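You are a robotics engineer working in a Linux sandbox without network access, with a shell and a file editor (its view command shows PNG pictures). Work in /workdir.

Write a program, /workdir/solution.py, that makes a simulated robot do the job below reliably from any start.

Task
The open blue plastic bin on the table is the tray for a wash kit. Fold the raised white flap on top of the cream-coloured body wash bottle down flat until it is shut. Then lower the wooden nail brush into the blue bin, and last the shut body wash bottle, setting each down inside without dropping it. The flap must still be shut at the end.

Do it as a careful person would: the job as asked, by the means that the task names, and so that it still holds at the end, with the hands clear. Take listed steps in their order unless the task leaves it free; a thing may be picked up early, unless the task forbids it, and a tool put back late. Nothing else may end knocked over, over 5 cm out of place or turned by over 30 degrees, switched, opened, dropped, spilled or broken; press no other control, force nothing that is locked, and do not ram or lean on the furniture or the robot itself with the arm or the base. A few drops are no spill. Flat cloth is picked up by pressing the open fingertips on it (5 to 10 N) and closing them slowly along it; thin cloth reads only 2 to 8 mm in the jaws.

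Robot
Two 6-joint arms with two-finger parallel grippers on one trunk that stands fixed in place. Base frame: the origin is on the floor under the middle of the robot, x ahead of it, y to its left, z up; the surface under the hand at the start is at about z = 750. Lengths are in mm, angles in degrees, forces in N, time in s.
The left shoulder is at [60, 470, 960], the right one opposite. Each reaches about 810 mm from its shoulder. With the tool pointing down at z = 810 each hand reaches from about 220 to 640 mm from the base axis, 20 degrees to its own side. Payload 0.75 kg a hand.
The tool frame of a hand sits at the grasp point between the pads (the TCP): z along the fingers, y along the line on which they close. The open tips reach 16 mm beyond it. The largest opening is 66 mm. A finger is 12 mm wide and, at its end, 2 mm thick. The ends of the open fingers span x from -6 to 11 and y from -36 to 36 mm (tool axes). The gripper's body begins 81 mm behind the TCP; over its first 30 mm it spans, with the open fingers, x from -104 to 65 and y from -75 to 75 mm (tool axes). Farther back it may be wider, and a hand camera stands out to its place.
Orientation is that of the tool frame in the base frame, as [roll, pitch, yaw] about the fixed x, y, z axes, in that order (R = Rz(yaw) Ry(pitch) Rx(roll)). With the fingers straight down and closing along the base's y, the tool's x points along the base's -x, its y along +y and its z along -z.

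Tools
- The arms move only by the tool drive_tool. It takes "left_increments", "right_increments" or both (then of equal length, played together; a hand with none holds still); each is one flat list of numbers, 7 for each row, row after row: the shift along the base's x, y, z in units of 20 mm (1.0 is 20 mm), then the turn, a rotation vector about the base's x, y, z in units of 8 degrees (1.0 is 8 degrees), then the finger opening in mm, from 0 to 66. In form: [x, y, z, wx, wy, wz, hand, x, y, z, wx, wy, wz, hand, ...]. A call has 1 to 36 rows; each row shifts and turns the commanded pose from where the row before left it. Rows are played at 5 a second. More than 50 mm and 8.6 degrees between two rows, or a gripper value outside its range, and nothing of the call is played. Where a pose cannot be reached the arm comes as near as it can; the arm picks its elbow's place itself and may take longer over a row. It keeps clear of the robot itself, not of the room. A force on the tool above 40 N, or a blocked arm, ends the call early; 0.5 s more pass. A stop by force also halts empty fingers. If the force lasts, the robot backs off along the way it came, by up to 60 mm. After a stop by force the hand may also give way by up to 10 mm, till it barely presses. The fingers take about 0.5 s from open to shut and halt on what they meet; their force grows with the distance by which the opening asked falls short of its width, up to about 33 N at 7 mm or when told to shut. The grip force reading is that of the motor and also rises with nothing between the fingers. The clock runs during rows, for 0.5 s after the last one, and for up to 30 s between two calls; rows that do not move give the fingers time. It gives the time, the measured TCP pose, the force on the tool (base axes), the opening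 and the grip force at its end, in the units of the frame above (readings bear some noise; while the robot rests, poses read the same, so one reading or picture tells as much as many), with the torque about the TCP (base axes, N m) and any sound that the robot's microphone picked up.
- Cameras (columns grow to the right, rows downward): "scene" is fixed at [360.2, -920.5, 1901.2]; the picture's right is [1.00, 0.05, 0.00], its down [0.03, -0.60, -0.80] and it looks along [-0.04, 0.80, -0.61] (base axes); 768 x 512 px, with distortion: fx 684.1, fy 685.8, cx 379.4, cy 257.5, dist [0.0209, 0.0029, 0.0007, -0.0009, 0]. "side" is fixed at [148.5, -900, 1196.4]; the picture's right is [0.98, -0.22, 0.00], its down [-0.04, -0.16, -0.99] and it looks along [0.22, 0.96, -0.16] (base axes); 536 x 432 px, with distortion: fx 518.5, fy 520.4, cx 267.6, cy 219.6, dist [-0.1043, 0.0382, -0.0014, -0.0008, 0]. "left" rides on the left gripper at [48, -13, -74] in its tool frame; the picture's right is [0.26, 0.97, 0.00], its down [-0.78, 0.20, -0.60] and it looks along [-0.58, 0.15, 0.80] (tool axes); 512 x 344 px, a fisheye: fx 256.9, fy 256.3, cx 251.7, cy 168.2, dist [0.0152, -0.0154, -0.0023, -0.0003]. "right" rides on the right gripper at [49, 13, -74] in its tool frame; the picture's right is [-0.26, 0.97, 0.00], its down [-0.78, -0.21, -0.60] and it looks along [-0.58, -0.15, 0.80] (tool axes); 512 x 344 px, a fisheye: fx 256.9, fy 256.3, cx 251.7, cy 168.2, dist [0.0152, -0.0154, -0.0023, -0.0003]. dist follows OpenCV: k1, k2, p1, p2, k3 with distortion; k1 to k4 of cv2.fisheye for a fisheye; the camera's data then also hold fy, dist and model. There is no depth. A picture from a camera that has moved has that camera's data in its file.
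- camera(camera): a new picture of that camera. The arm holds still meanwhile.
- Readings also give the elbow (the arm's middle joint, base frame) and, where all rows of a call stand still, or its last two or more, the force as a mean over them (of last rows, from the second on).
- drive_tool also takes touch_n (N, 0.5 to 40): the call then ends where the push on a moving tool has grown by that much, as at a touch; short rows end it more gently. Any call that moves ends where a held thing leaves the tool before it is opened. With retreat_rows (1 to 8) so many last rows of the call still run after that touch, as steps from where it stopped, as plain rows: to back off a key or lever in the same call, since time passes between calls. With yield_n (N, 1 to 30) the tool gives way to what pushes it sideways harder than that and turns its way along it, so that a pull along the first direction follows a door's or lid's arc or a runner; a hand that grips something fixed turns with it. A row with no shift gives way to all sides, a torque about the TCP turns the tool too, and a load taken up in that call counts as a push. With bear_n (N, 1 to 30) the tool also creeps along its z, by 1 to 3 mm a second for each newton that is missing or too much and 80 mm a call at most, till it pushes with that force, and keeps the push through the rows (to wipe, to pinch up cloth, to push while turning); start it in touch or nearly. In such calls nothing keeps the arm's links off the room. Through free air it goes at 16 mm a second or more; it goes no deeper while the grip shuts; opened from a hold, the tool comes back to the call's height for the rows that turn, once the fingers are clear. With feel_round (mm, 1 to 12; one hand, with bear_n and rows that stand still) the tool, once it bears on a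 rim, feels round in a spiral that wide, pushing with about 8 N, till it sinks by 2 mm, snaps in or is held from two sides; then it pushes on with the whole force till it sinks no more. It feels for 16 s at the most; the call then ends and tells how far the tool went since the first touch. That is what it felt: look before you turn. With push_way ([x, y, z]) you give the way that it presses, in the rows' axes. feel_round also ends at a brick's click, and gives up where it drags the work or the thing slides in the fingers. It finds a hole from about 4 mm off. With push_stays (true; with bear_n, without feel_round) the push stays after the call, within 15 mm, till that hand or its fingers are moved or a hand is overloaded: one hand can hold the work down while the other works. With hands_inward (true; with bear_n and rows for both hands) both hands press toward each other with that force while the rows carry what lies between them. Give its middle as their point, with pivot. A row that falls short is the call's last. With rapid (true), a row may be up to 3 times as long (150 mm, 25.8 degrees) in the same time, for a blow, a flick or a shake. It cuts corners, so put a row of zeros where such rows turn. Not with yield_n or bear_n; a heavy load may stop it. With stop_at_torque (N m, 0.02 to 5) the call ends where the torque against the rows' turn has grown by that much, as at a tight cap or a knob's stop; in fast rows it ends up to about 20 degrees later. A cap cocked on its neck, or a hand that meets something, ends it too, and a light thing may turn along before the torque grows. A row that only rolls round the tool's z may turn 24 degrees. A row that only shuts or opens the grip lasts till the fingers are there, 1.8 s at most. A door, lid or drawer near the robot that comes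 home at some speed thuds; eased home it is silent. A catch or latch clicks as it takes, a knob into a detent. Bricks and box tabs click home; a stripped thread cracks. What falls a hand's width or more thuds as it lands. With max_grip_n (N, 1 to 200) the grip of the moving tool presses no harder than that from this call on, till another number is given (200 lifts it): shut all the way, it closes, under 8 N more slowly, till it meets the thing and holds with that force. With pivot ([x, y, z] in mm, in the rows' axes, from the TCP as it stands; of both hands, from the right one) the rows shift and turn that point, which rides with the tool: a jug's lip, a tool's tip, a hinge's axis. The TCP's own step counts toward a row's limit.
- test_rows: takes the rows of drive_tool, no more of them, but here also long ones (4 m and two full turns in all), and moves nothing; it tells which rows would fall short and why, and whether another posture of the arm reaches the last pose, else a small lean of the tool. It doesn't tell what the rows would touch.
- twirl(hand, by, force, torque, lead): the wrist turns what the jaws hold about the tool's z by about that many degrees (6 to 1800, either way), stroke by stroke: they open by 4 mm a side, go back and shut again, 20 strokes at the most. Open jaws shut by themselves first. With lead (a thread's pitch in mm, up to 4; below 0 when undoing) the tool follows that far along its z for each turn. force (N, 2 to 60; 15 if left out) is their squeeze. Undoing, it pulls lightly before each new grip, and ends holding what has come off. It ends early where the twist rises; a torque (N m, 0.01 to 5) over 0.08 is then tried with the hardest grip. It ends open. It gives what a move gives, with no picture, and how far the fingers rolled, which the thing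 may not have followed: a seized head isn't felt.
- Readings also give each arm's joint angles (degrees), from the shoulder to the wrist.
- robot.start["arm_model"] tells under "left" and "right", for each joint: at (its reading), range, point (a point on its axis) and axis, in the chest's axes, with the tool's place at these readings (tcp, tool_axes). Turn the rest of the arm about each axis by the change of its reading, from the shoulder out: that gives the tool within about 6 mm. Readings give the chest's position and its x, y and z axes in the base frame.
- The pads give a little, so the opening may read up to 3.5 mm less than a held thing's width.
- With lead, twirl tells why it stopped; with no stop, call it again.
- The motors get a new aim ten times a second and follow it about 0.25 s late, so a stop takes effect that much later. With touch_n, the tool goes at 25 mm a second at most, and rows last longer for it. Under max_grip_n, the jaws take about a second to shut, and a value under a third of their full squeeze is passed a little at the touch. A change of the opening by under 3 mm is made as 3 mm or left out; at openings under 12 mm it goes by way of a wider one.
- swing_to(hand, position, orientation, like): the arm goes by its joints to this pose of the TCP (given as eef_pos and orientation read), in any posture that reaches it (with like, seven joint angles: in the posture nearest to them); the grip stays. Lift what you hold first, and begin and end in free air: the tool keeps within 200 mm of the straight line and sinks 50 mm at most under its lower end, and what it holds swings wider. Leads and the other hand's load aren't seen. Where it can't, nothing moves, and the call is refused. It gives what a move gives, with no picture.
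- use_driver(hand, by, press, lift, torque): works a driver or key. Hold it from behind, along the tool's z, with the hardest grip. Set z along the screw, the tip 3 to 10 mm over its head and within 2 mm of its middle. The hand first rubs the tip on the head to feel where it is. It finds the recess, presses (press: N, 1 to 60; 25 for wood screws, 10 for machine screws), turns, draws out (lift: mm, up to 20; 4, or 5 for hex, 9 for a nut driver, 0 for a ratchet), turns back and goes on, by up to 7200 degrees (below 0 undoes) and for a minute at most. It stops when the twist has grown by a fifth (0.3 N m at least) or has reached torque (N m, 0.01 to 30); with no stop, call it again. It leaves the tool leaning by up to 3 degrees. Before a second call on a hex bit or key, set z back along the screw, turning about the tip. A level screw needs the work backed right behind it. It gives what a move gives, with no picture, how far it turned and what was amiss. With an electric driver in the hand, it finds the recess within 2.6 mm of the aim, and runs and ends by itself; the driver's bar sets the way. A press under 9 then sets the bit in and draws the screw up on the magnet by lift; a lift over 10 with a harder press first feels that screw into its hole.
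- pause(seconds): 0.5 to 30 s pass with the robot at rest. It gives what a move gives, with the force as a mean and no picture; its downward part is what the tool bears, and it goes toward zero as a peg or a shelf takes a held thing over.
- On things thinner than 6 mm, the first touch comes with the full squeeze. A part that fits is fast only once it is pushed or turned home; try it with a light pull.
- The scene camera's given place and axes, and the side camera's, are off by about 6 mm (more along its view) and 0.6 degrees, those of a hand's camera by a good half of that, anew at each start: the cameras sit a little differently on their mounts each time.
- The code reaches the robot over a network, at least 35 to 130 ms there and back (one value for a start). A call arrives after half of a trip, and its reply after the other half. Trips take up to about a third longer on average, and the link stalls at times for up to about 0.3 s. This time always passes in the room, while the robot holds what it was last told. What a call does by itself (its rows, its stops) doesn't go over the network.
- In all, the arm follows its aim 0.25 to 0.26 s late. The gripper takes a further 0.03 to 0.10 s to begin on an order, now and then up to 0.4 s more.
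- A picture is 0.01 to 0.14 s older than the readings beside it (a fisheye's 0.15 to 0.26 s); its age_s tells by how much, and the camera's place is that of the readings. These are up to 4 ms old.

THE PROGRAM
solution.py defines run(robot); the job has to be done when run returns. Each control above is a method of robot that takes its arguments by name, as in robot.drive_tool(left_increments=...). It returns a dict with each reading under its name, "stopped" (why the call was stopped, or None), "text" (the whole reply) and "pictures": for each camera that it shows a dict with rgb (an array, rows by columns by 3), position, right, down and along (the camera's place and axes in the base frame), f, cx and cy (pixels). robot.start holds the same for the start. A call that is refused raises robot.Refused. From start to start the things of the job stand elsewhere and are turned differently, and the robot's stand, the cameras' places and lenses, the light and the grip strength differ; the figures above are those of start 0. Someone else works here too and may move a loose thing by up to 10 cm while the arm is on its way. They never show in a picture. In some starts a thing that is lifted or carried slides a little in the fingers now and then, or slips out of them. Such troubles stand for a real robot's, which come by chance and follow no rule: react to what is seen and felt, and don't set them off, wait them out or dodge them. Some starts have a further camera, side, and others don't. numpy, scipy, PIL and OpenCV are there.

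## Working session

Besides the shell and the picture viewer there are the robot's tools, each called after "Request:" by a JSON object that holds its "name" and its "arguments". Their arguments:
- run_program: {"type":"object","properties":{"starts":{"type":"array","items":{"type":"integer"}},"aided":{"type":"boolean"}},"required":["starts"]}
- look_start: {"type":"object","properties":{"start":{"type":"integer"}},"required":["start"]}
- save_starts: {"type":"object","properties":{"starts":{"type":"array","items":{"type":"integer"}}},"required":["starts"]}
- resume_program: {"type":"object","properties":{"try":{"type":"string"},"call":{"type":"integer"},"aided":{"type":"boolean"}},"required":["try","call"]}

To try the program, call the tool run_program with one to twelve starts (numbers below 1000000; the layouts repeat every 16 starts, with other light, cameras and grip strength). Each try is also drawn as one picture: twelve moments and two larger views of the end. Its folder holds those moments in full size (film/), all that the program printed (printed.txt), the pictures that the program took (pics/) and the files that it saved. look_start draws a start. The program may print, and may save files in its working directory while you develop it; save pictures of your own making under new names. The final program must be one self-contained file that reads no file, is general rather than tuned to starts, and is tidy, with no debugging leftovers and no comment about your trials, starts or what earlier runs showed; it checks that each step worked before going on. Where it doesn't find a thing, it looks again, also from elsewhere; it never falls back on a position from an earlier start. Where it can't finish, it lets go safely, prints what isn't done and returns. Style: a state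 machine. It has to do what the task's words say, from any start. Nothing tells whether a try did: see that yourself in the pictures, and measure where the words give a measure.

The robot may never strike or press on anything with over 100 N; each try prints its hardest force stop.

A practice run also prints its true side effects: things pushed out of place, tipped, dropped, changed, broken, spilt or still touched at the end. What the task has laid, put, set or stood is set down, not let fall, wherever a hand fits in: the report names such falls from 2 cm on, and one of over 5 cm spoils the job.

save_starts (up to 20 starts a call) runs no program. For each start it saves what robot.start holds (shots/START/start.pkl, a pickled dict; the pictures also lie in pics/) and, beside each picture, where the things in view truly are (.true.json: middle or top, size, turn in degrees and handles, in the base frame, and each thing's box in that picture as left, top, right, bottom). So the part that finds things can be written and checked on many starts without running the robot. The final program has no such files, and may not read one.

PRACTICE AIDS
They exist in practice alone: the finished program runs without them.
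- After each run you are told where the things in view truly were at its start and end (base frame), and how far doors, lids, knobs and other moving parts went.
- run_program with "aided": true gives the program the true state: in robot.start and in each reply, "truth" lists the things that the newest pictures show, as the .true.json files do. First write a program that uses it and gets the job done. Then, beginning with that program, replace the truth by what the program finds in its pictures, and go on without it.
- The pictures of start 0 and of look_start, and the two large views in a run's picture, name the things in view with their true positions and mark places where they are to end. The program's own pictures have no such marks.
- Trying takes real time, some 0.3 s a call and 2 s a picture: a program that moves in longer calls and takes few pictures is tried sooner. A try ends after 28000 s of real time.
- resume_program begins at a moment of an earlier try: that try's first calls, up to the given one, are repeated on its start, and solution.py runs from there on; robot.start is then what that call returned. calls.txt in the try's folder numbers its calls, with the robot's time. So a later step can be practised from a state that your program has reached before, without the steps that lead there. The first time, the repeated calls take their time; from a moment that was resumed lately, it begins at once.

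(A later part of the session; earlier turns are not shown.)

```bash
cd /workdir/dev; cat p3_fit.py
```

```text
# ---------------------------------------------------------------- fitting shapes to pictures

FINE = (5, 4, 3, 3, 2, 2)  # how many pixels from the outline borders are sought, step by step


def ramp(value, zero, one):
    return np.clip((value - zero) / (one - zero), 0.0, 1.0)


def tints(image):
    """How red and how blue each pixel is beside its green."""
    logs = np.log(image + 8)
    return logs[..., ::2] - logs[..., 1:2]


def colour_match(image, cast, name):
    """How well each pixel's colour suits the named thing, from 0 to 1."""
    (red, blue), light = np.moveaxis(tints(image) - cast, -1, 0), image[..., 1]
    if name == "bin":
        return ramp(blue, 0.18, 0.38) * ramp(red, -0.05, -0.2)
    if name == "brush":
        return ramp(red, -0.04, 0.03) * ramp(red, 0.45, 0.33) * ramp(blue, -0.1, -0.22) * ramp(light, 50, 100)
    white = ramp(red, -0.3, -0.17) * ramp(red, 0.19, 0.09) * ramp(blue, -0.42, -0.28) * ramp(blue, 0.3, 0.16)
    cream = ramp(blue - red, 0.16, 0.02)
    return white * (0.5 + 0.5 * cream) * ramp(light, 35, 85)


def sample(image, pixels):
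    """Interpolated values of an image at a 2-D array of pixel positions."""
    pixels = pixels.astype(np.float32)
    return cv2.remap(image, pixels[..., 0], pixels[..., 1], cv2.INTER_LINEAR, borderMode=cv2.BORDER_CONSTANT)


def outline(parts, eye, count):
    """Points on the silhouette of a union of convex parts, their outward directions and parts."""
    ahead = unit(np.mean([unit(part - eye).mean(0) for part in parts], 0))
    across = unit(np.cross(ahead, np.eye(3)[np.argmin(np.abs(ahead))]))
    frame = np.column_stack([across, np.cross(ahead, across), ahead])

    def flat(points):
        local = unit(points - eye) @ frame
        return local[:, :2] / np.maximum(local[:, 2:], 0.05)

    loops = []
    for part in parts:
        loop = part[cv2.convexHull((flat(part) * 1000).astype(np.float32), returnPoints=False)[:, 0]]
        loop = np.vstack([loop, loop[:1]])
        loops.append((loop, flat(loop), np.linalg.norm(np.diff(unit(loop - eye), axis=0), axis=1)))
    rays = unit(np.vstack(parts) - eye)
    step = 2.8 * np.linalg.norm(np.ptp(rays, axis=0)) / count
    points, normals = [], []
    for loop, _, lengths in loops:
        ends = np.r_[0, np.cumsum(lengths)]
        along = np.arange(step / 2, ends[-1], step)
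        k = np.searchsorted(ends, along) - 1
        edge = loop[k + 1] - loop[k]
        here = loop[k] + edge * ((along - ends[k]) / lengths[k])[:, None]
        points.append(here)
        normals.append(unit(np.cross(edge, here - eye)))
    owners = np.repeat(np.arange(len(parts)), [len(p) for p in points])
    points, normals = np.vstack(points), np.vstack(normals)
    beyond = flat(points + 0.3 * normals)
    keep = np.ones(len(points), bool)
    for _, corners, _ in loops:
        edge = np.diff(corners, axis=0)
        gap = beyond[:, None] - corners[:-1]
        keep &= (edge[:, 0] * gap[..., 1] - edge[:, 1] * gap[..., 0] < 0).any(1)
    return points[keep], normals[keep], owners[keep]


class View(Camera):
    """A picture with its camera. For a hand's camera, tool is that hand's pose as read."""

    def __init__(self, picture, tool=None, opening=0.0):
        super().__init__(picture)
        self.image = cv2.GaussianBlur(np.asarray(picture["rgb"], np.float32), (0, 0), 0.8)
        self.clear = np.ones(self.image.shape[:2], np.float32)
        self.clear[:2] = self.clear[-2:] = self.clear[:, :2] = self.clear[:, -2:] = 0
        self.tool = tool
        self.pivot = self.position if tool is None else tool[0]
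        self.matches = {}
        # A view of the whole room is about grey on average, which tells the camera's colour cast.
        self.cast = 0.7 * (np.median(tints(self.image), axis=(0, 1)) - [-0.09, 0.04]) if tool is None else np.zeros(2)
        if self.fisheye:
            rows, columns = np.indices(self.clear.shape)
            self.clear[np.hypot(columns - self.centre[0], rows - self.centre[1]) > 1.02 * self.focal[0]] = 0
        if tool is not None:
            self.hide([hull @ tool[1].T + tool[0] for hull in finger_hulls(opening)], 4)

    def silhouette(self, parts):
        mask = np.zeros(self.clear.shape, np.uint8)
        for part in parts:
            cv2.fillConvexPoly(mask, cv2.convexHull(np.round(self.project(part)).astype(np.int32)), 1)
        return mask

    def hide(self, parts, margin):
        """Mark the pixels covered by these parts as telling nothing."""
        grown = cv2.dilate(self.silhouette(parts), np.ones((2 * margin + 1,) * 2, np.uint8))
        self.clear[grown > 0] = 0

    def match(self, name):
        if name not in self.matches:
            self.matches[name] = colour_match(self.image, self.cast, name).astype(np.float32)
        return self.matches[name]

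    def edges(self, name, pixels, normals, reach):
        """Offset along each normal to the likeliest border of the thing, its evidence, and whether it is in view."""
        offsets = np.arange(-reach - 5, reach + 6.0)
        lines = pixels[:, None] + offsets[:, None] * normals[:, None]
        sideways = normals[:, None, ::-1] * [1, -1]
        colours = sum(sample(self.image, lines + k * sideways) for k in (-1, 0, 1)) / 3
        match, clear = sample(self.match(name), lines), sample(self.clear, lines)

        def at(array, shift):
            return array[:, 5 + shift:len(offsets) - 5 + shift]

        def step(shift):
            return np.linalg.norm(at(colours, shift - 1) - at(colours, shift + 1), axis=-1)

        before, strength, after = step(-1), step(0), step(1)
        inside = np.maximum(at(match, -2), (at(match, -3) + at(match, -5)) / 2)
        outside = (at(match, 3) + at(match, 4)) / 2
        evidence = (strength >= before) * (strength > after) * strength / (strength + 18)
        evidence = evidence * (0.1 + 0.9 * inside) * (1 - 0.4 * outside) * (at(clear, -3) * at(clear, 3) > 0.9)
        offsets = offsets[5:-5]
        best = np.argmax(evidence / (1 + (offsets / reach) ** 2), axis=1)
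        pick = np.arange(len(best)), best
        fraction = 0.5 * (after - before)[pick] / np.maximum((2 * strength - before - after)[pick], 1e-3)
        seen = clear[:, reach + 2] * clear[:, reach + 8] > 0.9
        return offsets[best] + np.clip(fraction, -0.5, 0.5), evidence[pick] * seen, seen


@dataclass
class Fit:
    """A thing as found in one view. The camera truly is turned by lean about its pivot and higher by rise."""
    thing: Thing
    lean: np.ndarray
    rise: float = 0.0
    score: float = 0.0
    shown: float = 0.0


def as_read(view, fit, points):
    """True points, moved to where the camera's given pose has to look for them."""
    return (points - view.pivot - fit.rise * UP) @ turn(fit.lean) + view.pivot


def trace(view, fit, reach):
    """The thing's expected outline in the view, with the borders found beside it."""
    parts = [as_read(view, fit, part) for part in fit.thing.parts()]
    points, outward, owners = outline(parts, view.position, 150)
    pixels = view.project(points)
    normals = unit(view.project(points + 0.5 * outward) - pixels)
    return (points, pixels, normals, owners == len(parts) - 1) + view.edges(fit.thing.name, pixels, normals, reach)


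def refine(view, fit, reaches, usual=None):
    """Draw the outline onto the picture's borders by moving the thing and correcting the camera.

    The flap and the camera's corrections are held loosely to those of the usual fit, or of the first guess.
    """
    usual = usual or fit
    lean_spread = 0.3 if view.tool is None else 2.0
    flap_spread = 12.0 if fit.thing.name == "bottle" and fit.thing.rest == "upright" else 0.01
    # Unknowns: x, y, yaw, flap, the camera's lean about x and y, its rise, and glare that widens the outline.
    stiffness = 1 / np.array([100, 100, 60, flap_spread, lean_spread, lean_spread, 4.0, 0.3]) ** 2
    glare, degree = 0.0, np.pi / 180
    for reach in reaches:
        thing = fit.thing
        points, pixels, normals, on_flap, offsets, evidence, _ = trace(view, fit, reach)
        x_axis, y_axis = np.eye(3)[:2]
        motions = [x_axis, y_axis, degree * np.cross(UP, points - as_read(view, fit, thing.foot)),
                   degree * on_flap[:, None] * np.cross(points - as_read(view, fit, thing.to_base(HINGE)),
                                                        spin(thing.yaw)[:, 0]),
                   degree * np.cross(points - view.pivot, x_axis), degree * np.cross(points - view.pivot, y_axis), -UP]
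        slopes = [((view.project(points + 0.1 * motion) - pixels) * normals).sum(1) * 10 for motion in motions]
        jacobian = np.column_stack(slopes + [np.ones(len(points))])
        strain = np.array([0, 0, 0, thing.flap - usual.thing.flap, *(fit.lean - usual.lean)[:2],
                           fit.rise - usual.rise, glare])
        change = np.zeros(8)
        for _ in range(4):
            misfit = (offsets - glare - jacobian @ change) / (0.4 * reach)
            weighted = jacobian.T * (evidence / (1 + misfit ** 2) ** 2 / (1 + (reach / 3) ** 2))
            change = np.linalg.solve(weighted @ jacobian + np.diag(stiffness),
                                     weighted @ (offsets - glare) - stiffness * strain)
        glare += change[7]
        moved = replace(thing, foot=thing.foot + [*change[:2], 0], yaw=wrap(thing.yaw + change[2]),
                        flap=float(np.clip(thing.flap + change[3], 0, 150)))
        fit = Fit(moved, fit.lean + [*change[4:6], 0], fit.rise + change[6])
    points, pixels, _, _, offsets, evidence, seen = trace(view, fit, 3)
    fit.shown = float(seen.mean())
    agreement = (evidence * np.exp(-0.4 * (offsets - glare) ** 2)).sum() / max(seen.sum(), 0.5 * len(seen))
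    inside = view.silhouette([as_read(view, fit, part) for part in fit.thing.parts()]) * view.clear > 0
    fit.score = float(agreement * ramp(view.match(fit.thing.name)[inside].mean(), 0.15, 0.55)) if inside.any() else 0.0
    return fit


def likely_places(view, guess, middle, half_size, count):
    """Places in a square round middle where the guessed thing would cover pixels of its colour, and little more."""
    model, cell, margin = guess.thing, 4.0, 48
    inner, outer = [], []
    for part in replace(model, foot=np.zeros(3), yaw=0.0).parts():
        centre = part.mean(0)
        spokes = (part - centre)[::max(1, len(part) // (8 if model.name == "bottle" else 24)) | 1]
        inner += [centre + spokes * 0.85, centre + spokes * 0.4]
        outer += [centre + spokes + gap * unit(spokes * [1, 1, 0]) for gap in (12, 30)]
    probes = np.vstack(inner + outer)
    weights = np.repeat([1.0, -0.5 if model.name == "bin" else -0.85], len(probes) // 2) * 2 / len(probes)
    levels = np.round(probes[:, 2] / 8).astype(int)
    size = int(2 * half_size / cell)
    axis = (np.arange(size + 2 * margin) - margin) * cell - half_size
    grid = np.stack(np.meshgrid(middle[0] + axis, middle[1] + axis, [model.foot[2]], indexing="ij"), -1)[:, :, 0]
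    support = view.match(model.name) * view.clear
    maps = {level: sample(support, view.project(as_read(view, guess, grid + 8 * level * UP)))
            for level in set(levels)}
    yaws = np.arange(0, 180 if model.name == "brush" else 360, 15)
    scores = np.zeros((len(yaws), size, size), np.float32)
    for score, yaw in zip(scores, yaws):
        cells = np.round((probes @ spin(yaw).T)[:, :2] / cell).astype(int) + margin
        for (i, j), level, weight in zip(cells, levels, weights.tolist()):
            score += weight * maps[level][i:i + size, j:j + size]
    grid = grid[margin:-margin, margin:-margin]
    best, places = scores.max(0) * in_work_area(grid), []
    floor = max(0.3 * best.max(), 0.05)
    while len(places) < count and best.max() > floor:
        i, j = np.unravel_index(np.argmax(best), best.shape)
        best[max(i - 10, 0):i + 11, max(j - 10, 0):j + 11] = 0
        places.append(replace(model, foot=grid[i, j], yaw=float(yaws[np.argmax(scores[:, i, j])])))
    return places


def in_work_area(points):
    """Whether points lie in front of the robot and about within an arm's reach."""
    return (points[..., 0] > 120) & (np.hypot(points[..., 0] - 60, np.abs(points[..., 1]) - 470) < 900)


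def find(view, models, middle, half_size, lean=np.zeros(3), rise=0.0):
    """Fits of the models in a square round middle, best first, each at another place."""
    rough = (7, 6, 4, 3) if view.tool is None else (14, 10, 7, 5, 4)
    fits = [refine(view, Fit(place, lean, rise), rough) for model in models
            for place in likely_places(view, Fit(model, lean, rise), middle, half_size, 10 if half_size > 200 else 3)]
    for thing in [fit.thing for fit in best_apart(fits)[:2]]:
        if thing.rest == "upright" and thing.name != "brush":
            for flap in {model.flap for model in models}:
                for extra in range(0, 360 if flap or thing.name == "bin" else 180, 45 if thing.name == "bottle" else 30):
                    turned = replace(thing, yaw=thing.yaw + extra, flap=flap)
                    fits.append(refine(view, Fit(turned, lean, rise), (2 * rough[0],) + rough))
    fits.sort(key=lambda fit: -fit.score)
    return best_apart([refine(view, fit, FINE, Fit(fit.thing, lean, rise)) for fit in fits[:4] + best_apart(fits)[1:3]])


def best_apart(fits):
    """The fits, best first, without those that a better one stands close to."""
    kept = []
    for fit in sorted(fits, key=lambda fit: -fit.score):
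        if all(np.linalg.norm(fit.thing.foot - other.thing.foot) > 50 for other in kept):
            kept.append(fit)
    return kept


def track(view, thing, lean, rise):
    """The fit of a thing that is thought to be about where it was."""
    return refine(view, Fit(thing, lean, rise), (20, 14, 10, 7) + FINE)
```

```bash
cd /workdir/dev; cat p4_arm.py p5_plan.py
```

```text
# ---------------------------------------------------------------- arms

SHOULDERS = {"left": np.array([60.0, 470.0, 960.0]), "right": np.array([60.0, -470.0, 960.0])}
UPPER_ARM, FOREARM, HAND, UPPER_ARM_BEND = 305.9, 300.0, 199.7, 11.31
FULL_STRETCH = 590.0
JOINT_RANGES = np.array([[-120, 120], [-100, 68], [5, 175], [-110, 110], [14, 122], [-168, 168]])
WIDE_OPEN = 66.0
FREE_HEIGHT = TABLE_Z + 265.0  # from here up the empty hand passes over everything


class Setback(Exception):
    """A step did not work out; the state machine decides what comes next."""


class Slipped(Setback):
    """The held thing has left the fingers."""


def attitude(heading, pitch=0.0, roll=0.0):
    """Tool rotation with the fingers down, swung toward the heading by pitch and to its left by roll."""
    return spin(heading) @ about(0, roll) @ about(1, -np.asarray(pitch)) @ np.diag([-1.0, 1.0, -1.0])


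def tool_pose(side, joints):
    """Position and rotation of the tool at the joint angles."""
    waist = spin(joints[0])
    forearm = waist @ about(1, joints[1] + joints[2])
    rotation = forearm @ spin(joints[3]) @ about(1, joints[4]) @ spin(joints[5])
    return elbow_at(side, joints) + FOREARM * forearm[:, 2] + HAND * rotation[:, 2], rotation


def elbow_at(side, joints):
    return SHOULDERS[side] + UPPER_ARM * (spin(joints[..., 0]) @ about(1, joints[..., 1] + UPPER_ARM_BEND))[..., 2]


def joints_for(side, position, rotation):
    """Elbow-up joint angles for one or many tool poses, and how far the wrist is from the shoulder."""
    wrist = position - HAND * rotation[..., 2] - SHOULDERS[side]
    stretch = np.linalg.norm(wrist, axis=-1)
    span = np.clip(stretch, 100.0, UPPER_ARM + FOREARM - 3)
    waist = np.degrees(np.arctan2(wrist[..., 1], wrist[..., 0]))
    slope = np.degrees(np.arccos(wrist[..., 2] / stretch))
    lift = np.degrees(np.arccos((UPPER_ARM ** 2 + span ** 2 - FOREARM ** 2) / (2 * UPPER_ARM * span)))
    bend = np.degrees(np.arccos((span ** 2 - UPPER_ARM ** 2 - FOREARM ** 2) / (2 * UPPER_ARM * FOREARM)))
    rest = np.swapaxes(spin(waist) @ about(1, slope - lift + bend), -1, -2) @ rotation
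    wrist_joints = np.degrees([np.arctan2(rest[..., 1, 2], rest[..., 0, 2]), np.arccos(np.clip(rest[..., 2, 2], -1, 1)),
                               np.arctan2(rest[..., 2, 1], -rest[..., 2, 0])])
    return np.stack([waist, slope - lift - UPPER_ARM_BEND, bend + UPPER_ARM_BEND, *wrist_joints], -1), stretch


class Arm:
    """One arm. Poses are level ones: the readings, corrected by the lean and rise that its camera has shown."""

    def __init__(self, robot, side):
        self.robot, self.side, self.shoulder = robot, side, SHOULDERS[side]
        self.opening = WIDE_OPEN
        self.held_width = None
        self.clicks = 0
        self.slack = np.zeros(6)
        self.waist_lean, self.rise = np.zeros(3), 0.0
        self.read(robot.start)

    def read(self, reply):
        side = self.side
        self.read_position = np.array(reply[f"{side}_eef_pos"], float)
        self.read_rotation = Rotation.from_euler("xyz", reply[f"{side}_orientation"], degrees=True).as_matrix()
        self.joints = np.delete(reply[f"{side}_joint angles"], 2) * ([-1, 1, 1, -1, 1, -1] if side == "left" else 1.0)
        self.width = reply[f"{side}_gripper_width"]

    @property
    def lean(self):
        return spin(self.joints[0]) @ self.waist_lean

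    @property
    def position(self):
        return self.read_position + self.rise * UP

    @property
    def rotation(self):
        return turn(self.lean) @ self.read_rotation

    def learn(self, fit):
        self.waist_lean, self.rise = spin(-self.joints[0]) @ fit.lean, fit.rise

    def bearing(self, point):
        """Direction from the shoulder to the point, in degrees."""
        return np.degrees(np.arctan2(*(point - self.shoulder)[1::-1]))

    def distance(self, point):
        return np.linalg.norm((point - self.shoulder)[..., :2], axis=-1)

    def unlean(self, position, rotation):
        """The tool rotation to be read when it truly has the given one."""
        return turn(-spin(self.bearing(position.reshape(-1, 3).mean(0))) @ self.waist_lean) @ rotation

    def solve(self, position, rotation):
        return joints_for(self.side, position - self.rise * UP, self.unlean(position, rotation))

    def raised(self, position, rotation, height):
        """The position lifted to at least the height, and drawn toward the shoulder where the reach demands it."""
        lift = np.maximum(height - position[..., 2], 0.0)[..., None] * UP
        wrist = position - self.rise * UP - HAND * self.unlean(position, rotation)[..., 2] - self.shoulder
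        stretch = np.clip(np.linalg.norm(wrist, axis=-1), FULL_STRETCH - 10, FULL_STRETCH - 1)
        allowed = np.sqrt(np.maximum(stretch ** 2 - (wrist + lift)[..., 2] ** 2, 1.0))
        excess = np.maximum(np.linalg.norm(wrist[..., :2], axis=-1) - allowed, 0.0)
        return position + lift - excess[..., None] * unit(wrist * [1, 1, 0])

    def drive(self, steps):
        """Play (shift, turn) steps and one of rest; tells whether all were played."""
        rows = [[*(shift / 20), *(rotvec / 8), self.opening] for shift, rotvec in steps] + [[0] * 6 + [self.opening]]
        for first in range(0, len(rows), 36):
            reply = self.robot.drive_tool(**{f"{self.side}_increments": np.ravel(rows[first:first + 36]).tolist()})
            self.read(reply)
            self.clicks += any(line.startswith("heard") and "click" in line for line in reply["text"].splitlines())
            if self.held_width is not None and self.width < 0.5 * self.held_width:
                self.held_width = None
                raise Slipped("the thing has slipped out of the fingers")
            if reply["stopped"]:
                return False
        return True

    def shift(self, offset):
        """Move the commanded pose by the offset, whatever the joints make of it."""
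        count = int(np.linalg.norm(offset) / 12) + 1
        return self.drive([(np.asarray(offset, float) / count, np.zeros(3))] * count)

    def set_opening(self, opening):
        self.opening, self.held_width = opening, None
        self.drive([(np.zeros(3), np.zeros(3))])

    def follow(self, poses, pace=30.0):
        """Pass through the poses joint by joint, leading each joint by the play that its friction gives it."""
        start, joints, slack = self.joints, self.joints, self.slack
        aims = [joints + slack]
        for position, rotation in poses:
            goal = self.solve(position, rotation)[0]
            play = np.array([0.13, self.distance(position) / 520, 0.35, 0.35, 0.2, 0.15])
            slack = np.where(np.abs(goal - joints) > 0.15, np.sign(goal - joints) * play, slack)
            aims += [joints + slack + 0.1 * (goal - joints), goal + slack]
            joints = goal
        played = self.drive([step for pair in zip(aims, aims[1:]) for step in self.steps_between(*pair, pace)])
        moved = self.joints - start
        carried = np.clip(self.slack + aims[-1] - aims[0] - moved, -play, play)
        self.slack = np.where(np.abs(moved) > 0.35, slack, carried)
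        return played

    def steps_between(self, first, last, pace):
        count = 1
        while True:
            poses = [tool_pose(self.side, joints) for joints in np.linspace(first, last, count + 1)]
            steps = [(b[0] - a[0], turn_of(b[1] @ a[1].T)) for a, b in zip(poses, poses[1:])]
            longest = max(max(np.linalg.norm(shift) / pace, np.linalg.norm(rotvec) / 8) for shift, rotvec in steps)
            if longest <= 1:
                return steps
            count = max(count + 1, int(count * longest))

    def move(self, position, rotation, tolerance=2.5, pace=20.0):
        """Go straight to a nearby pose and correct until the readings agree."""
        for _ in range(5):
            count = int(np.linalg.norm(position - self.position) / 35) + 1
            self.follow([(point, rotation) for point in np.linspace(self.position, position, count + 1)[1:]], pace)
            miss = np.linalg.norm(position - self.position)
            if miss < tolerance:
                return
        if miss > tolerance + 8:
            raise Setback("the hand cannot get to its place")

    def column(self, position, rotation, height):
        """Poses from the given one straight up to the height."""
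        count = int(max(height - position[2], 0) / 45) + 1
        return [(self.raised(position, rotation, z), rotation) for z in np.linspace(position[2], height, count + 1)[1:]]

    def lift(self, height):
        for _ in range(4):
            if self.position[2] > height - 8:
                return
            self.follow(self.column(self.position, self.rotation, height), 20.0)
        if self.position[2] < height - 20:
            raise Setback("the hand cannot rise")

    def travel(self, position, rotation, height, tolerance=6.0):
        """Go to a pose by way of the given height."""
        self.lift(height)
        above = self.column(position, rotation, height)[::-1]
        for _ in range(4):
            if self.follow(above[:1]):
                break
        else:
            raise Setback("the arm is held up on its way")
        if position[2] < height:
            if np.linalg.norm(self.position - above[0][0]) > 8:
                self.move(*above[0], tolerance=8.0)
            self.follow(above[1:] + [(position, rotation)], 20.0)
        if np.linalg.norm(self.position - position) > tolerance:
            self.move(position, rotation, tolerance)

    def park(self):
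        home = self.shoulder * [1, 0.85, 1] + [220, 0, 160]
        if np.linalg.norm(self.position - home) > 50:
            self.travel(home, attitude(0), FREE_HEIGHT, tolerance=40.0)

    def press_down(self, farthest, hardest, done=lambda: False):
        """Go down in small steps until the command is hardest mm past what stops the hand; tells how far past it is."""
        start, lead = self.position, 0.0
        while lead < hardest and start[2] - self.position[2] < farthest and not done():
            before = self.position
            drift = (start - before) * [0.5, 0.5, 0]
            played = self.shift(drift - 4 * UP)
            sunk = before[2] - self.position[2]
            lead = 0.0 if sunk > 3.2 and lead < 5 else max(lead + 4 - sunk, 0.0)
            if not played:
                break
        return lead

    def view(self):
        picture = self.robot.camera(camera=self.side)["pictures"][self.side]
        return View(picture, (self.read_position, self.read_rotation), self.width)


# ---------------------------------------------------------------- choosing poses

# Where the hand's camera sits in the tool frame, and the line of sight through the free part of its picture.
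CAMERA_SEATS = {"left": np.array([48.0, -13.0, -74.0]), "right": np.array([49.0, 13.0, -74.0])}
SIGHT_LINES = {"left": unit([-0.29, 0.08, 0.95]), "right": unit([-0.29, -0.08, 0.95])}
TIP_LENGTH, BACK_OFF = 16.0, 65.0
UNFIT = 45.0  # a plan that costs more is out of reach or too tight


def edge_points(xs, ys, zs, spacing=16.0):
    """Points along the edges of a box."""
    axes = [np.linspace(low, high, int(np.ceil((high - low) / spacing)) + 1) for low, high in (xs, ys, zs)]
    points = block(*axes)
    return points[((points == [xs[0], ys[0], zs[0]]) | (points == [xs[1], ys[1], zs[1]])).sum(1) >= 2]


def body_points(side):
    """The gripper's rail, cameras and motor, in the tool frame."""
    seat = CAMERA_SEATS[side][1]
    return np.vstack([edge_points((-28, 30), (-75, 75), (-100, -75), 25.0),
                      edge_points((40, 65), (seat - 12, seat + 12), (-95, -65), 30.0),
                      edge_points((-108, -50), (-27, 27), (-140, -100), 20.0),
                      edge_points((-30, 30), (-30, 30), (-215, -120), 32.0)])


BODY_POINTS = {side: body_points(side) for side in SHOULDERS}
FINGER_POINTS = np.vstack([block((-half_x, half_x), (-half_y, half_y), (z,))
                           for z, half_x, half_y in ((16, 7, 36), (-4, 13, 44), (-24, 20, 52), (-45, 27, 60), (-60, 31, 61))])


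def posed(points, positions, rotations):
    """Points of the tool frame in the base frame, for each of many poses."""
    return positions[:, None] + points @ np.swapaxes(rotations, 1, 2)


def prisms(thing, entered=False):
    """The thing as upright boxes: x, y, yaw, half sizes and top. A bin to be entered is a pit between thick walls."""
    if thing.name == "bin" and entered:
        x, y, far = BIN_HALF_WIDTH - 3, BIN_HALF_LENGTH - 3, 300.0
        gate = BIN_HALF_WIDTH - BIN_LIP
        boxes = [((x, far), (-far, far), BIN_HEIGHT), ((-far, -x), (-far, far), BIN_HEIGHT),
                 ((-far, far), (y, far), BIN_HEIGHT), ((-far, far), (-far, -y), BIN_LOW_END),
                 ((gate, far), (-far, -y), BIN_HEIGHT), ((-far, -gate), (-far, -y), BIN_HEIGHT)]
    else:
        parts = replace(thing, foot=np.zeros(3), yaw=0.0).parts()
        groups = [parts[:-3], parts[-3:]] if thing.name == "bottle" else [parts]
        boxes = [(*zip(points.min(0)[:2], points.max(0)[:2]), points[:, 2].max()) for points in map(np.vstack, groups)]
    return [[*(thing.foot + spin(thing.yaw) @ [np.mean(xs), np.mean(ys), 0])[:2], thing.yaw,
             np.ptp(xs) / 2, np.ptp(ys) / 2, thing.foot[2] + top] for xs, ys, top in boxes]


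def obstacles_of(things, entered=False):
    """Upright boxes for the things and for the feet of the robot's arms."""
    feet = [[*shoulder[:2], 0, 70, 70, shoulder[2]] for shoulder in SHOULDERS.values()]
    return np.array(feet + [prism for thing in things for prism in prisms(thing, entered)], np.float32)


def clearance(clouds, obstacles):
    """The least gap between each cloud of points and the obstacles; below zero where they overlap."""
    x, y, z = np.moveaxis(clouds.astype(np.float32), -1, 0).copy()
    least = np.full(len(clouds), np.inf)
    for centre_x, centre_y, yaw, half_x, half_y, top in obstacles:
        cos, sin = np.cos(np.radians(yaw)), np.sin(np.radians(yaw))
        across = np.abs((x - centre_x) * cos + (y - centre_y) * sin) - half_x
        along = np.abs((y - centre_y) * cos - (x - centre_x) * sin) - half_y
        least = np.minimum(least, np.maximum(np.maximum(across, along), z - top).min(-1))
    return least


def over(value, limit, scale):
    """A cost that grows once the value passes the limit."""
    return (np.maximum(value - limit, 0) / scale) ** 2


def under(value, limit, scale):
    return over(limit, value, scale)


def reach_cost(arm, positions, rotations):
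    """Cost of the postures for tool poses: mild for a long reach or a twisted wrist, steep past the limits."""
    joints, stretch = arm.solve(positions, rotations)
    cost = over(stretch, 555, 25) + (joints[:, 3] / 50) ** 2 + (joints[:, 5] / 250) ** 2
    limits = over(joints, JOINT_RANGES[:, 1], 0.5) + under(joints, JOINT_RANGES[:, 0], 0.5)
    return cost + over(np.abs(joints[:, 5]), 145, 20) + over(stretch, FULL_STRETCH - 4, 1.0) + limits.sum(1)


def room_cost(arm, positions, rotations, obstacles, height, load=None):
    """Cost of tight room for the arm and its load, at the poses and on the way up from them to the height."""
    body = posed(BODY_POINTS[arm.side], positions, rotations)
    wrists, elbows = positions - HAND * rotations[..., 2], elbow_at(arm.side, arm.solve(positions, rotations)[0])
    forearms = np.linspace(wrists, (wrists + elbows) / 2, 7, axis=1) - 28 * UP
    clouds = [posed(FINGER_POINTS, positions, rotations), body, forearms]
    clouds = np.concatenate(clouds + ([] if load is None else [posed(load, positions, rotations)]), 1)
    gaps = clearance(clouds, obstacles)
    for share in (0.25, 0.5, 0.75, 1.0):
        way = arm.raised(positions, rotations, positions[:, 2] + share * (height - positions[:, 2])) - positions
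        drawn = np.linalg.norm(way[:, :2], axis=1) > 1
        gaps[drawn] = np.minimum(gaps[drawn], clearance(clouds[drawn] + way[drawn, None], obstacles))
    joints = arm.solve(positions + way, rotations)[0]
    cost = under(gaps, 26, 7) + under(gaps, 7, 1.0) + over(joints[:, 4], JOINT_RANGES[4, 1], 0.5)
    return cost + under(body[..., 2].min(1), TABLE_Z + 95, 20) + over(np.abs(body[..., 1]).max(1), 570, 25)


def minimise(cost, ranges, guess=None):
    """The least costly values within the ranges, and that cost: random trials, narrowed round the best ones."""
    random = np.random.default_rng(0)
    low, high = np.array(ranges, float).T
    points = random.uniform(low, high, (300 * len(low), len(low))) if guess is None else np.clip([guess], low, high)
    costs = cost(points)
    for keep, spread in zip(np.geomspace(40, 2, 16).astype(int), np.geomspace(0.15, 0.006, 16)):
        best = np.argsort(costs)[:keep]
        steps = random.normal(size=(400 // len(best), len(best), len(low))) * spread * np.minimum(high - low, 120)
        trials = np.clip(points[best] + steps * (random.random(steps.shape) < 0.6), low, high)
        scores = np.vstack([cost(trials.reshape(-1, len(low))).reshape(len(trials), -1), costs[best]])
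        trials = np.concatenate([trials, points[None, best]])
        points, costs = trials[scores.argmin(0), np.arange(len(best))], scores.min(0)
    return points[np.argmin(costs)], float(costs.min())


def look_pose(arm, target, distance, lowest, wish, give=25.0):
    """A tool pose, above lowest, from which the camera sees the target well, turned little from the wished rotation."""

    def poses(values):
        rotations = turn(values[:, :3] * [1, 1, 0] * give / 25) @ spin(values[:, 2]) @ wish
        sights = CAMERA_SEATS[arm.side] + (distance + values[:, 3:4]) * SIGHT_LINES[arm.side]
        sights[:, :2] += values[:, 4:]
        return target - (rotations @ sights[..., None])[..., 0], rotations

    def cost(values):
        positions, rotations = poses(values)
        return (((values / [25, 25, 25, 70, 20, 35]) ** 2).sum(1) + reach_cost(arm, positions, rotations)
                + under(positions[:, 2], lowest, 2) + over(np.abs(positions[:, 1]), 500, 40))

    values, least = minimise(cost, [(-60, 60), (-60, 60), (-180, 180), (0, 300), (-90, 60), (-120, 120)])
    if least > UNFIT:
        raise Setback("there is no place to look from")
    positions, rotations = poses(values[None])
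    return positions[0], rotations[0]


def sweep_poses(bottle, angles, stance):
    """Tool poses at which the tip of the finger behind the flap carries it along, for the flap's angles.

    A stance is a half turn of the hand (0 or 1), its pitch, and how far its fingers point to the bottle's front.
    """
    flip, pitch, roll = np.asarray(stance).T
    sign = np.where(flip > 0.5, -1.0, 1.0)
    rotations = attitude(bottle.yaw + 90 * (1 - sign), pitch, -sign * roll)
    behind = sign[..., None] * rotations[..., 1] * WIDE_OPEN / 2 + TIP_LENGTH * rotations[..., 2]
    poses = []
    for angle in angles:
        # While the flap leans back the pad meets its top edge; from there on the tip bears on its face.
        edge = swing_flap([0, -CAP_RADIUS, FLAP_TOP], angle) - 11 * UP
        tip = edge if angle > 90 else swing_flap([0, -8, FLAP_TOP], angle)
        poses.append((bottle.to_base(tip) - behind, rotations))
    return poses


def plan_sweep(arm, bottle, others):
    """The least costly stance for folding the flap, and its cost."""
    obstacles = obstacles_of(others)

    def cost(stances):
        poses = sweep_poses(bottle, (135, 80, 10), stances)
        reach = np.max([reach_cost(arm, positions + 10 * UP, rotations) for positions, rotations in poses], 0)
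        leaning = (stances[:, 1] / 20) ** 2 + (stances[:, 2] / np.where(stances[:, 2] < 0, 3, 14)) ** 2
        return reach + leaning + room_cost(arm, *poses[0], obstacles, FREE_HEIGHT)

    return minimise(cost, [(0, 1), (-40, 40), (-7, 30)])


class Transfer:
    """Costs and poses for one arm that takes a thing to a site: the bin, or a spot on the table.

    A grip is the hand's heading on the thing, its pitch, its offset along that heading, and its roll.
    A drop is the thing's place and yaw in the site's frame, and the hand's roll and added pitch there.
    """

    def __init__(self, arm, thing, others, site):
        self.arm, self.thing, self.others, self.site = arm, thing, others, site
        brush, in_bin = thing.name == "brush", site.name == "bin"
        self.grip_ranges = [(-90, 270), (-10, 45), (-10, 26), (-30, 30)] if brush else [(-90, 270), (0, 70), (0, 0), (0, 0)]
        self.drop_ranges = ([(-30, 30), (-75, 75)] if in_bin else [(0, 0), (0, 0)]) + [(-90, 270)] + \
                           ([(-35, 35), (-15, 15)] if brush else [(0, 0), (0, 0)])
        self.floor = site.foot[2] + (BIN_FLOOR if in_bin else 0.0)
        points = np.vstack(replace(thing, foot=np.zeros(3), yaw=0.0).parts())
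        low, high = points.min(0), points.max(0)
        self.outline = edge_points((low[0], high[0]), (low[1], high[1]), (0, min(high[2], 120.0)), 48.0)
        self.grip_height = CAP_BOTTOM + 10 if not brush else 21.0 if thing.rest == "on its back" else 31.0
        tops = [prism[5] for other in others for prism in prisms(other)] + [TABLE_Z + BIN_HEIGHT]
        self.height = max(tops) + self.grip_height + (45 if brush else 28)
        self.around_pick, self.around_site = obstacles_of(others), obstacles_of(others, in_bin)

    def hold(self, grips):
        """The hand's heading and place in the thing's level frame."""
        headings = 180 * np.round(grips[:, 0] / 180) if self.thing.name == "brush" else grips[:, 0]
        return headings, spin(headings)[..., 0] * grips[:, 2:3] + self.grip_height * UP

    def pick_poses(self, grips):
        headings, places = self.hold(grips)
        thing = self.thing
        return thing.foot + places @ spin(thing.yaw).T, attitude(thing.yaw + headings, grips[:, 1], grips[:, 3])

    def approach_poses(self, grips):
        """Poses short of the grips from which the camera has the whole thing in view."""
        positions, rotations = self.pick_poses(grips)
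        return positions - BACK_OFF * rotations[..., 2] + (grips[:, 2:3] + 6) * rotations[..., 0], rotations

    def in_hand(self, points, grips):
        """Points of the thing's level frame in the tool frame, for each grip."""
        headings, places = self.hold(grips)
        return (points - places[:, None]) @ attitude(headings, grips[:, 1])

    def drop_poses(self, grips, drops):
        headings = self.site.yaw + drops[:, 2] + self.hold(grips)[0]
        rotations = attitude(headings, grips[:, 1] + drops[:, 4], drops[:, 3])
        hanging = self.in_hand(self.outline, grips) @ np.swapaxes(rotations, 1, 2)
        positions = self.site.to_base(drops[:, :3] * [1, 1, 0]) - hanging.mean(1)
        positions[:, 2] = self.floor - hanging[..., 2].min(1)
        return positions, rotations

    def dropped(self, drop):
        """The thing as it will rest."""
        foot = self.site.to_base([*drop[:2], self.floor - self.site.foot[2]])
        return replace(self.thing, foot=foot, yaw=wrap(self.site.yaw + drop[2]))

    def pick_cost(self, grips):
        positions, rotations = self.pick_poses(grips)
        heading, pitch, offset, roll = grips.T
        cost = (pitch / 30) ** 2 + (offset / 24) ** 2 + (roll / 11) ** 2 + reach_cost(self.arm, positions, rotations)
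        if self.thing.name == "bottle":
            cost += 1.5 * np.sin(np.radians(heading)) ** 2
        return cost + np.maximum(room_cost(self.arm, positions, rotations, self.around_pick, self.height),
                                 room_cost(self.arm, *self.approach_poses(grips), self.around_pick, FREE_HEIGHT))

    def drop_cost(self, grips, drops):
        positions, rotations = self.drop_poses(grips, drops)
        cost = (drops[:, 3] / 16) ** 2 + (drops[:, 4] / 7) ** 2 + reach_cost(self.arm, positions, rotations)
        if self.site.name == "bin":
            # The brush is best laid toward the bin's low end, and the bottle stood in the other half.
            cost += ((drops[:, 1] + 50) / 60) ** 2 if self.thing.name == "brush" else ((drops[:, 1] - 40) / 90) ** 2
        load = self.in_hand(self.outline, grips)
        return cost + room_cost(self.arm, positions, rotations, self.around_site, self.height, load)

    def plan(self):
        """The best grip and drop, and their cost."""
        values, cost = minimise(lambda v: self.pick_cost(v[:, :4]) + self.drop_cost(v[:, :4], v[:, 4:]),
                                self.grip_ranges + self.drop_ranges)
        return values[:4], values[4:], cost

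    def plan_drop(self, grip, guess=None):
        """The best drop for a given grip, and its cost."""
        return minimise(lambda drops: self.drop_cost(np.tile(grip, (len(drops), 1)), drops), self.drop_ranges, guess)
```

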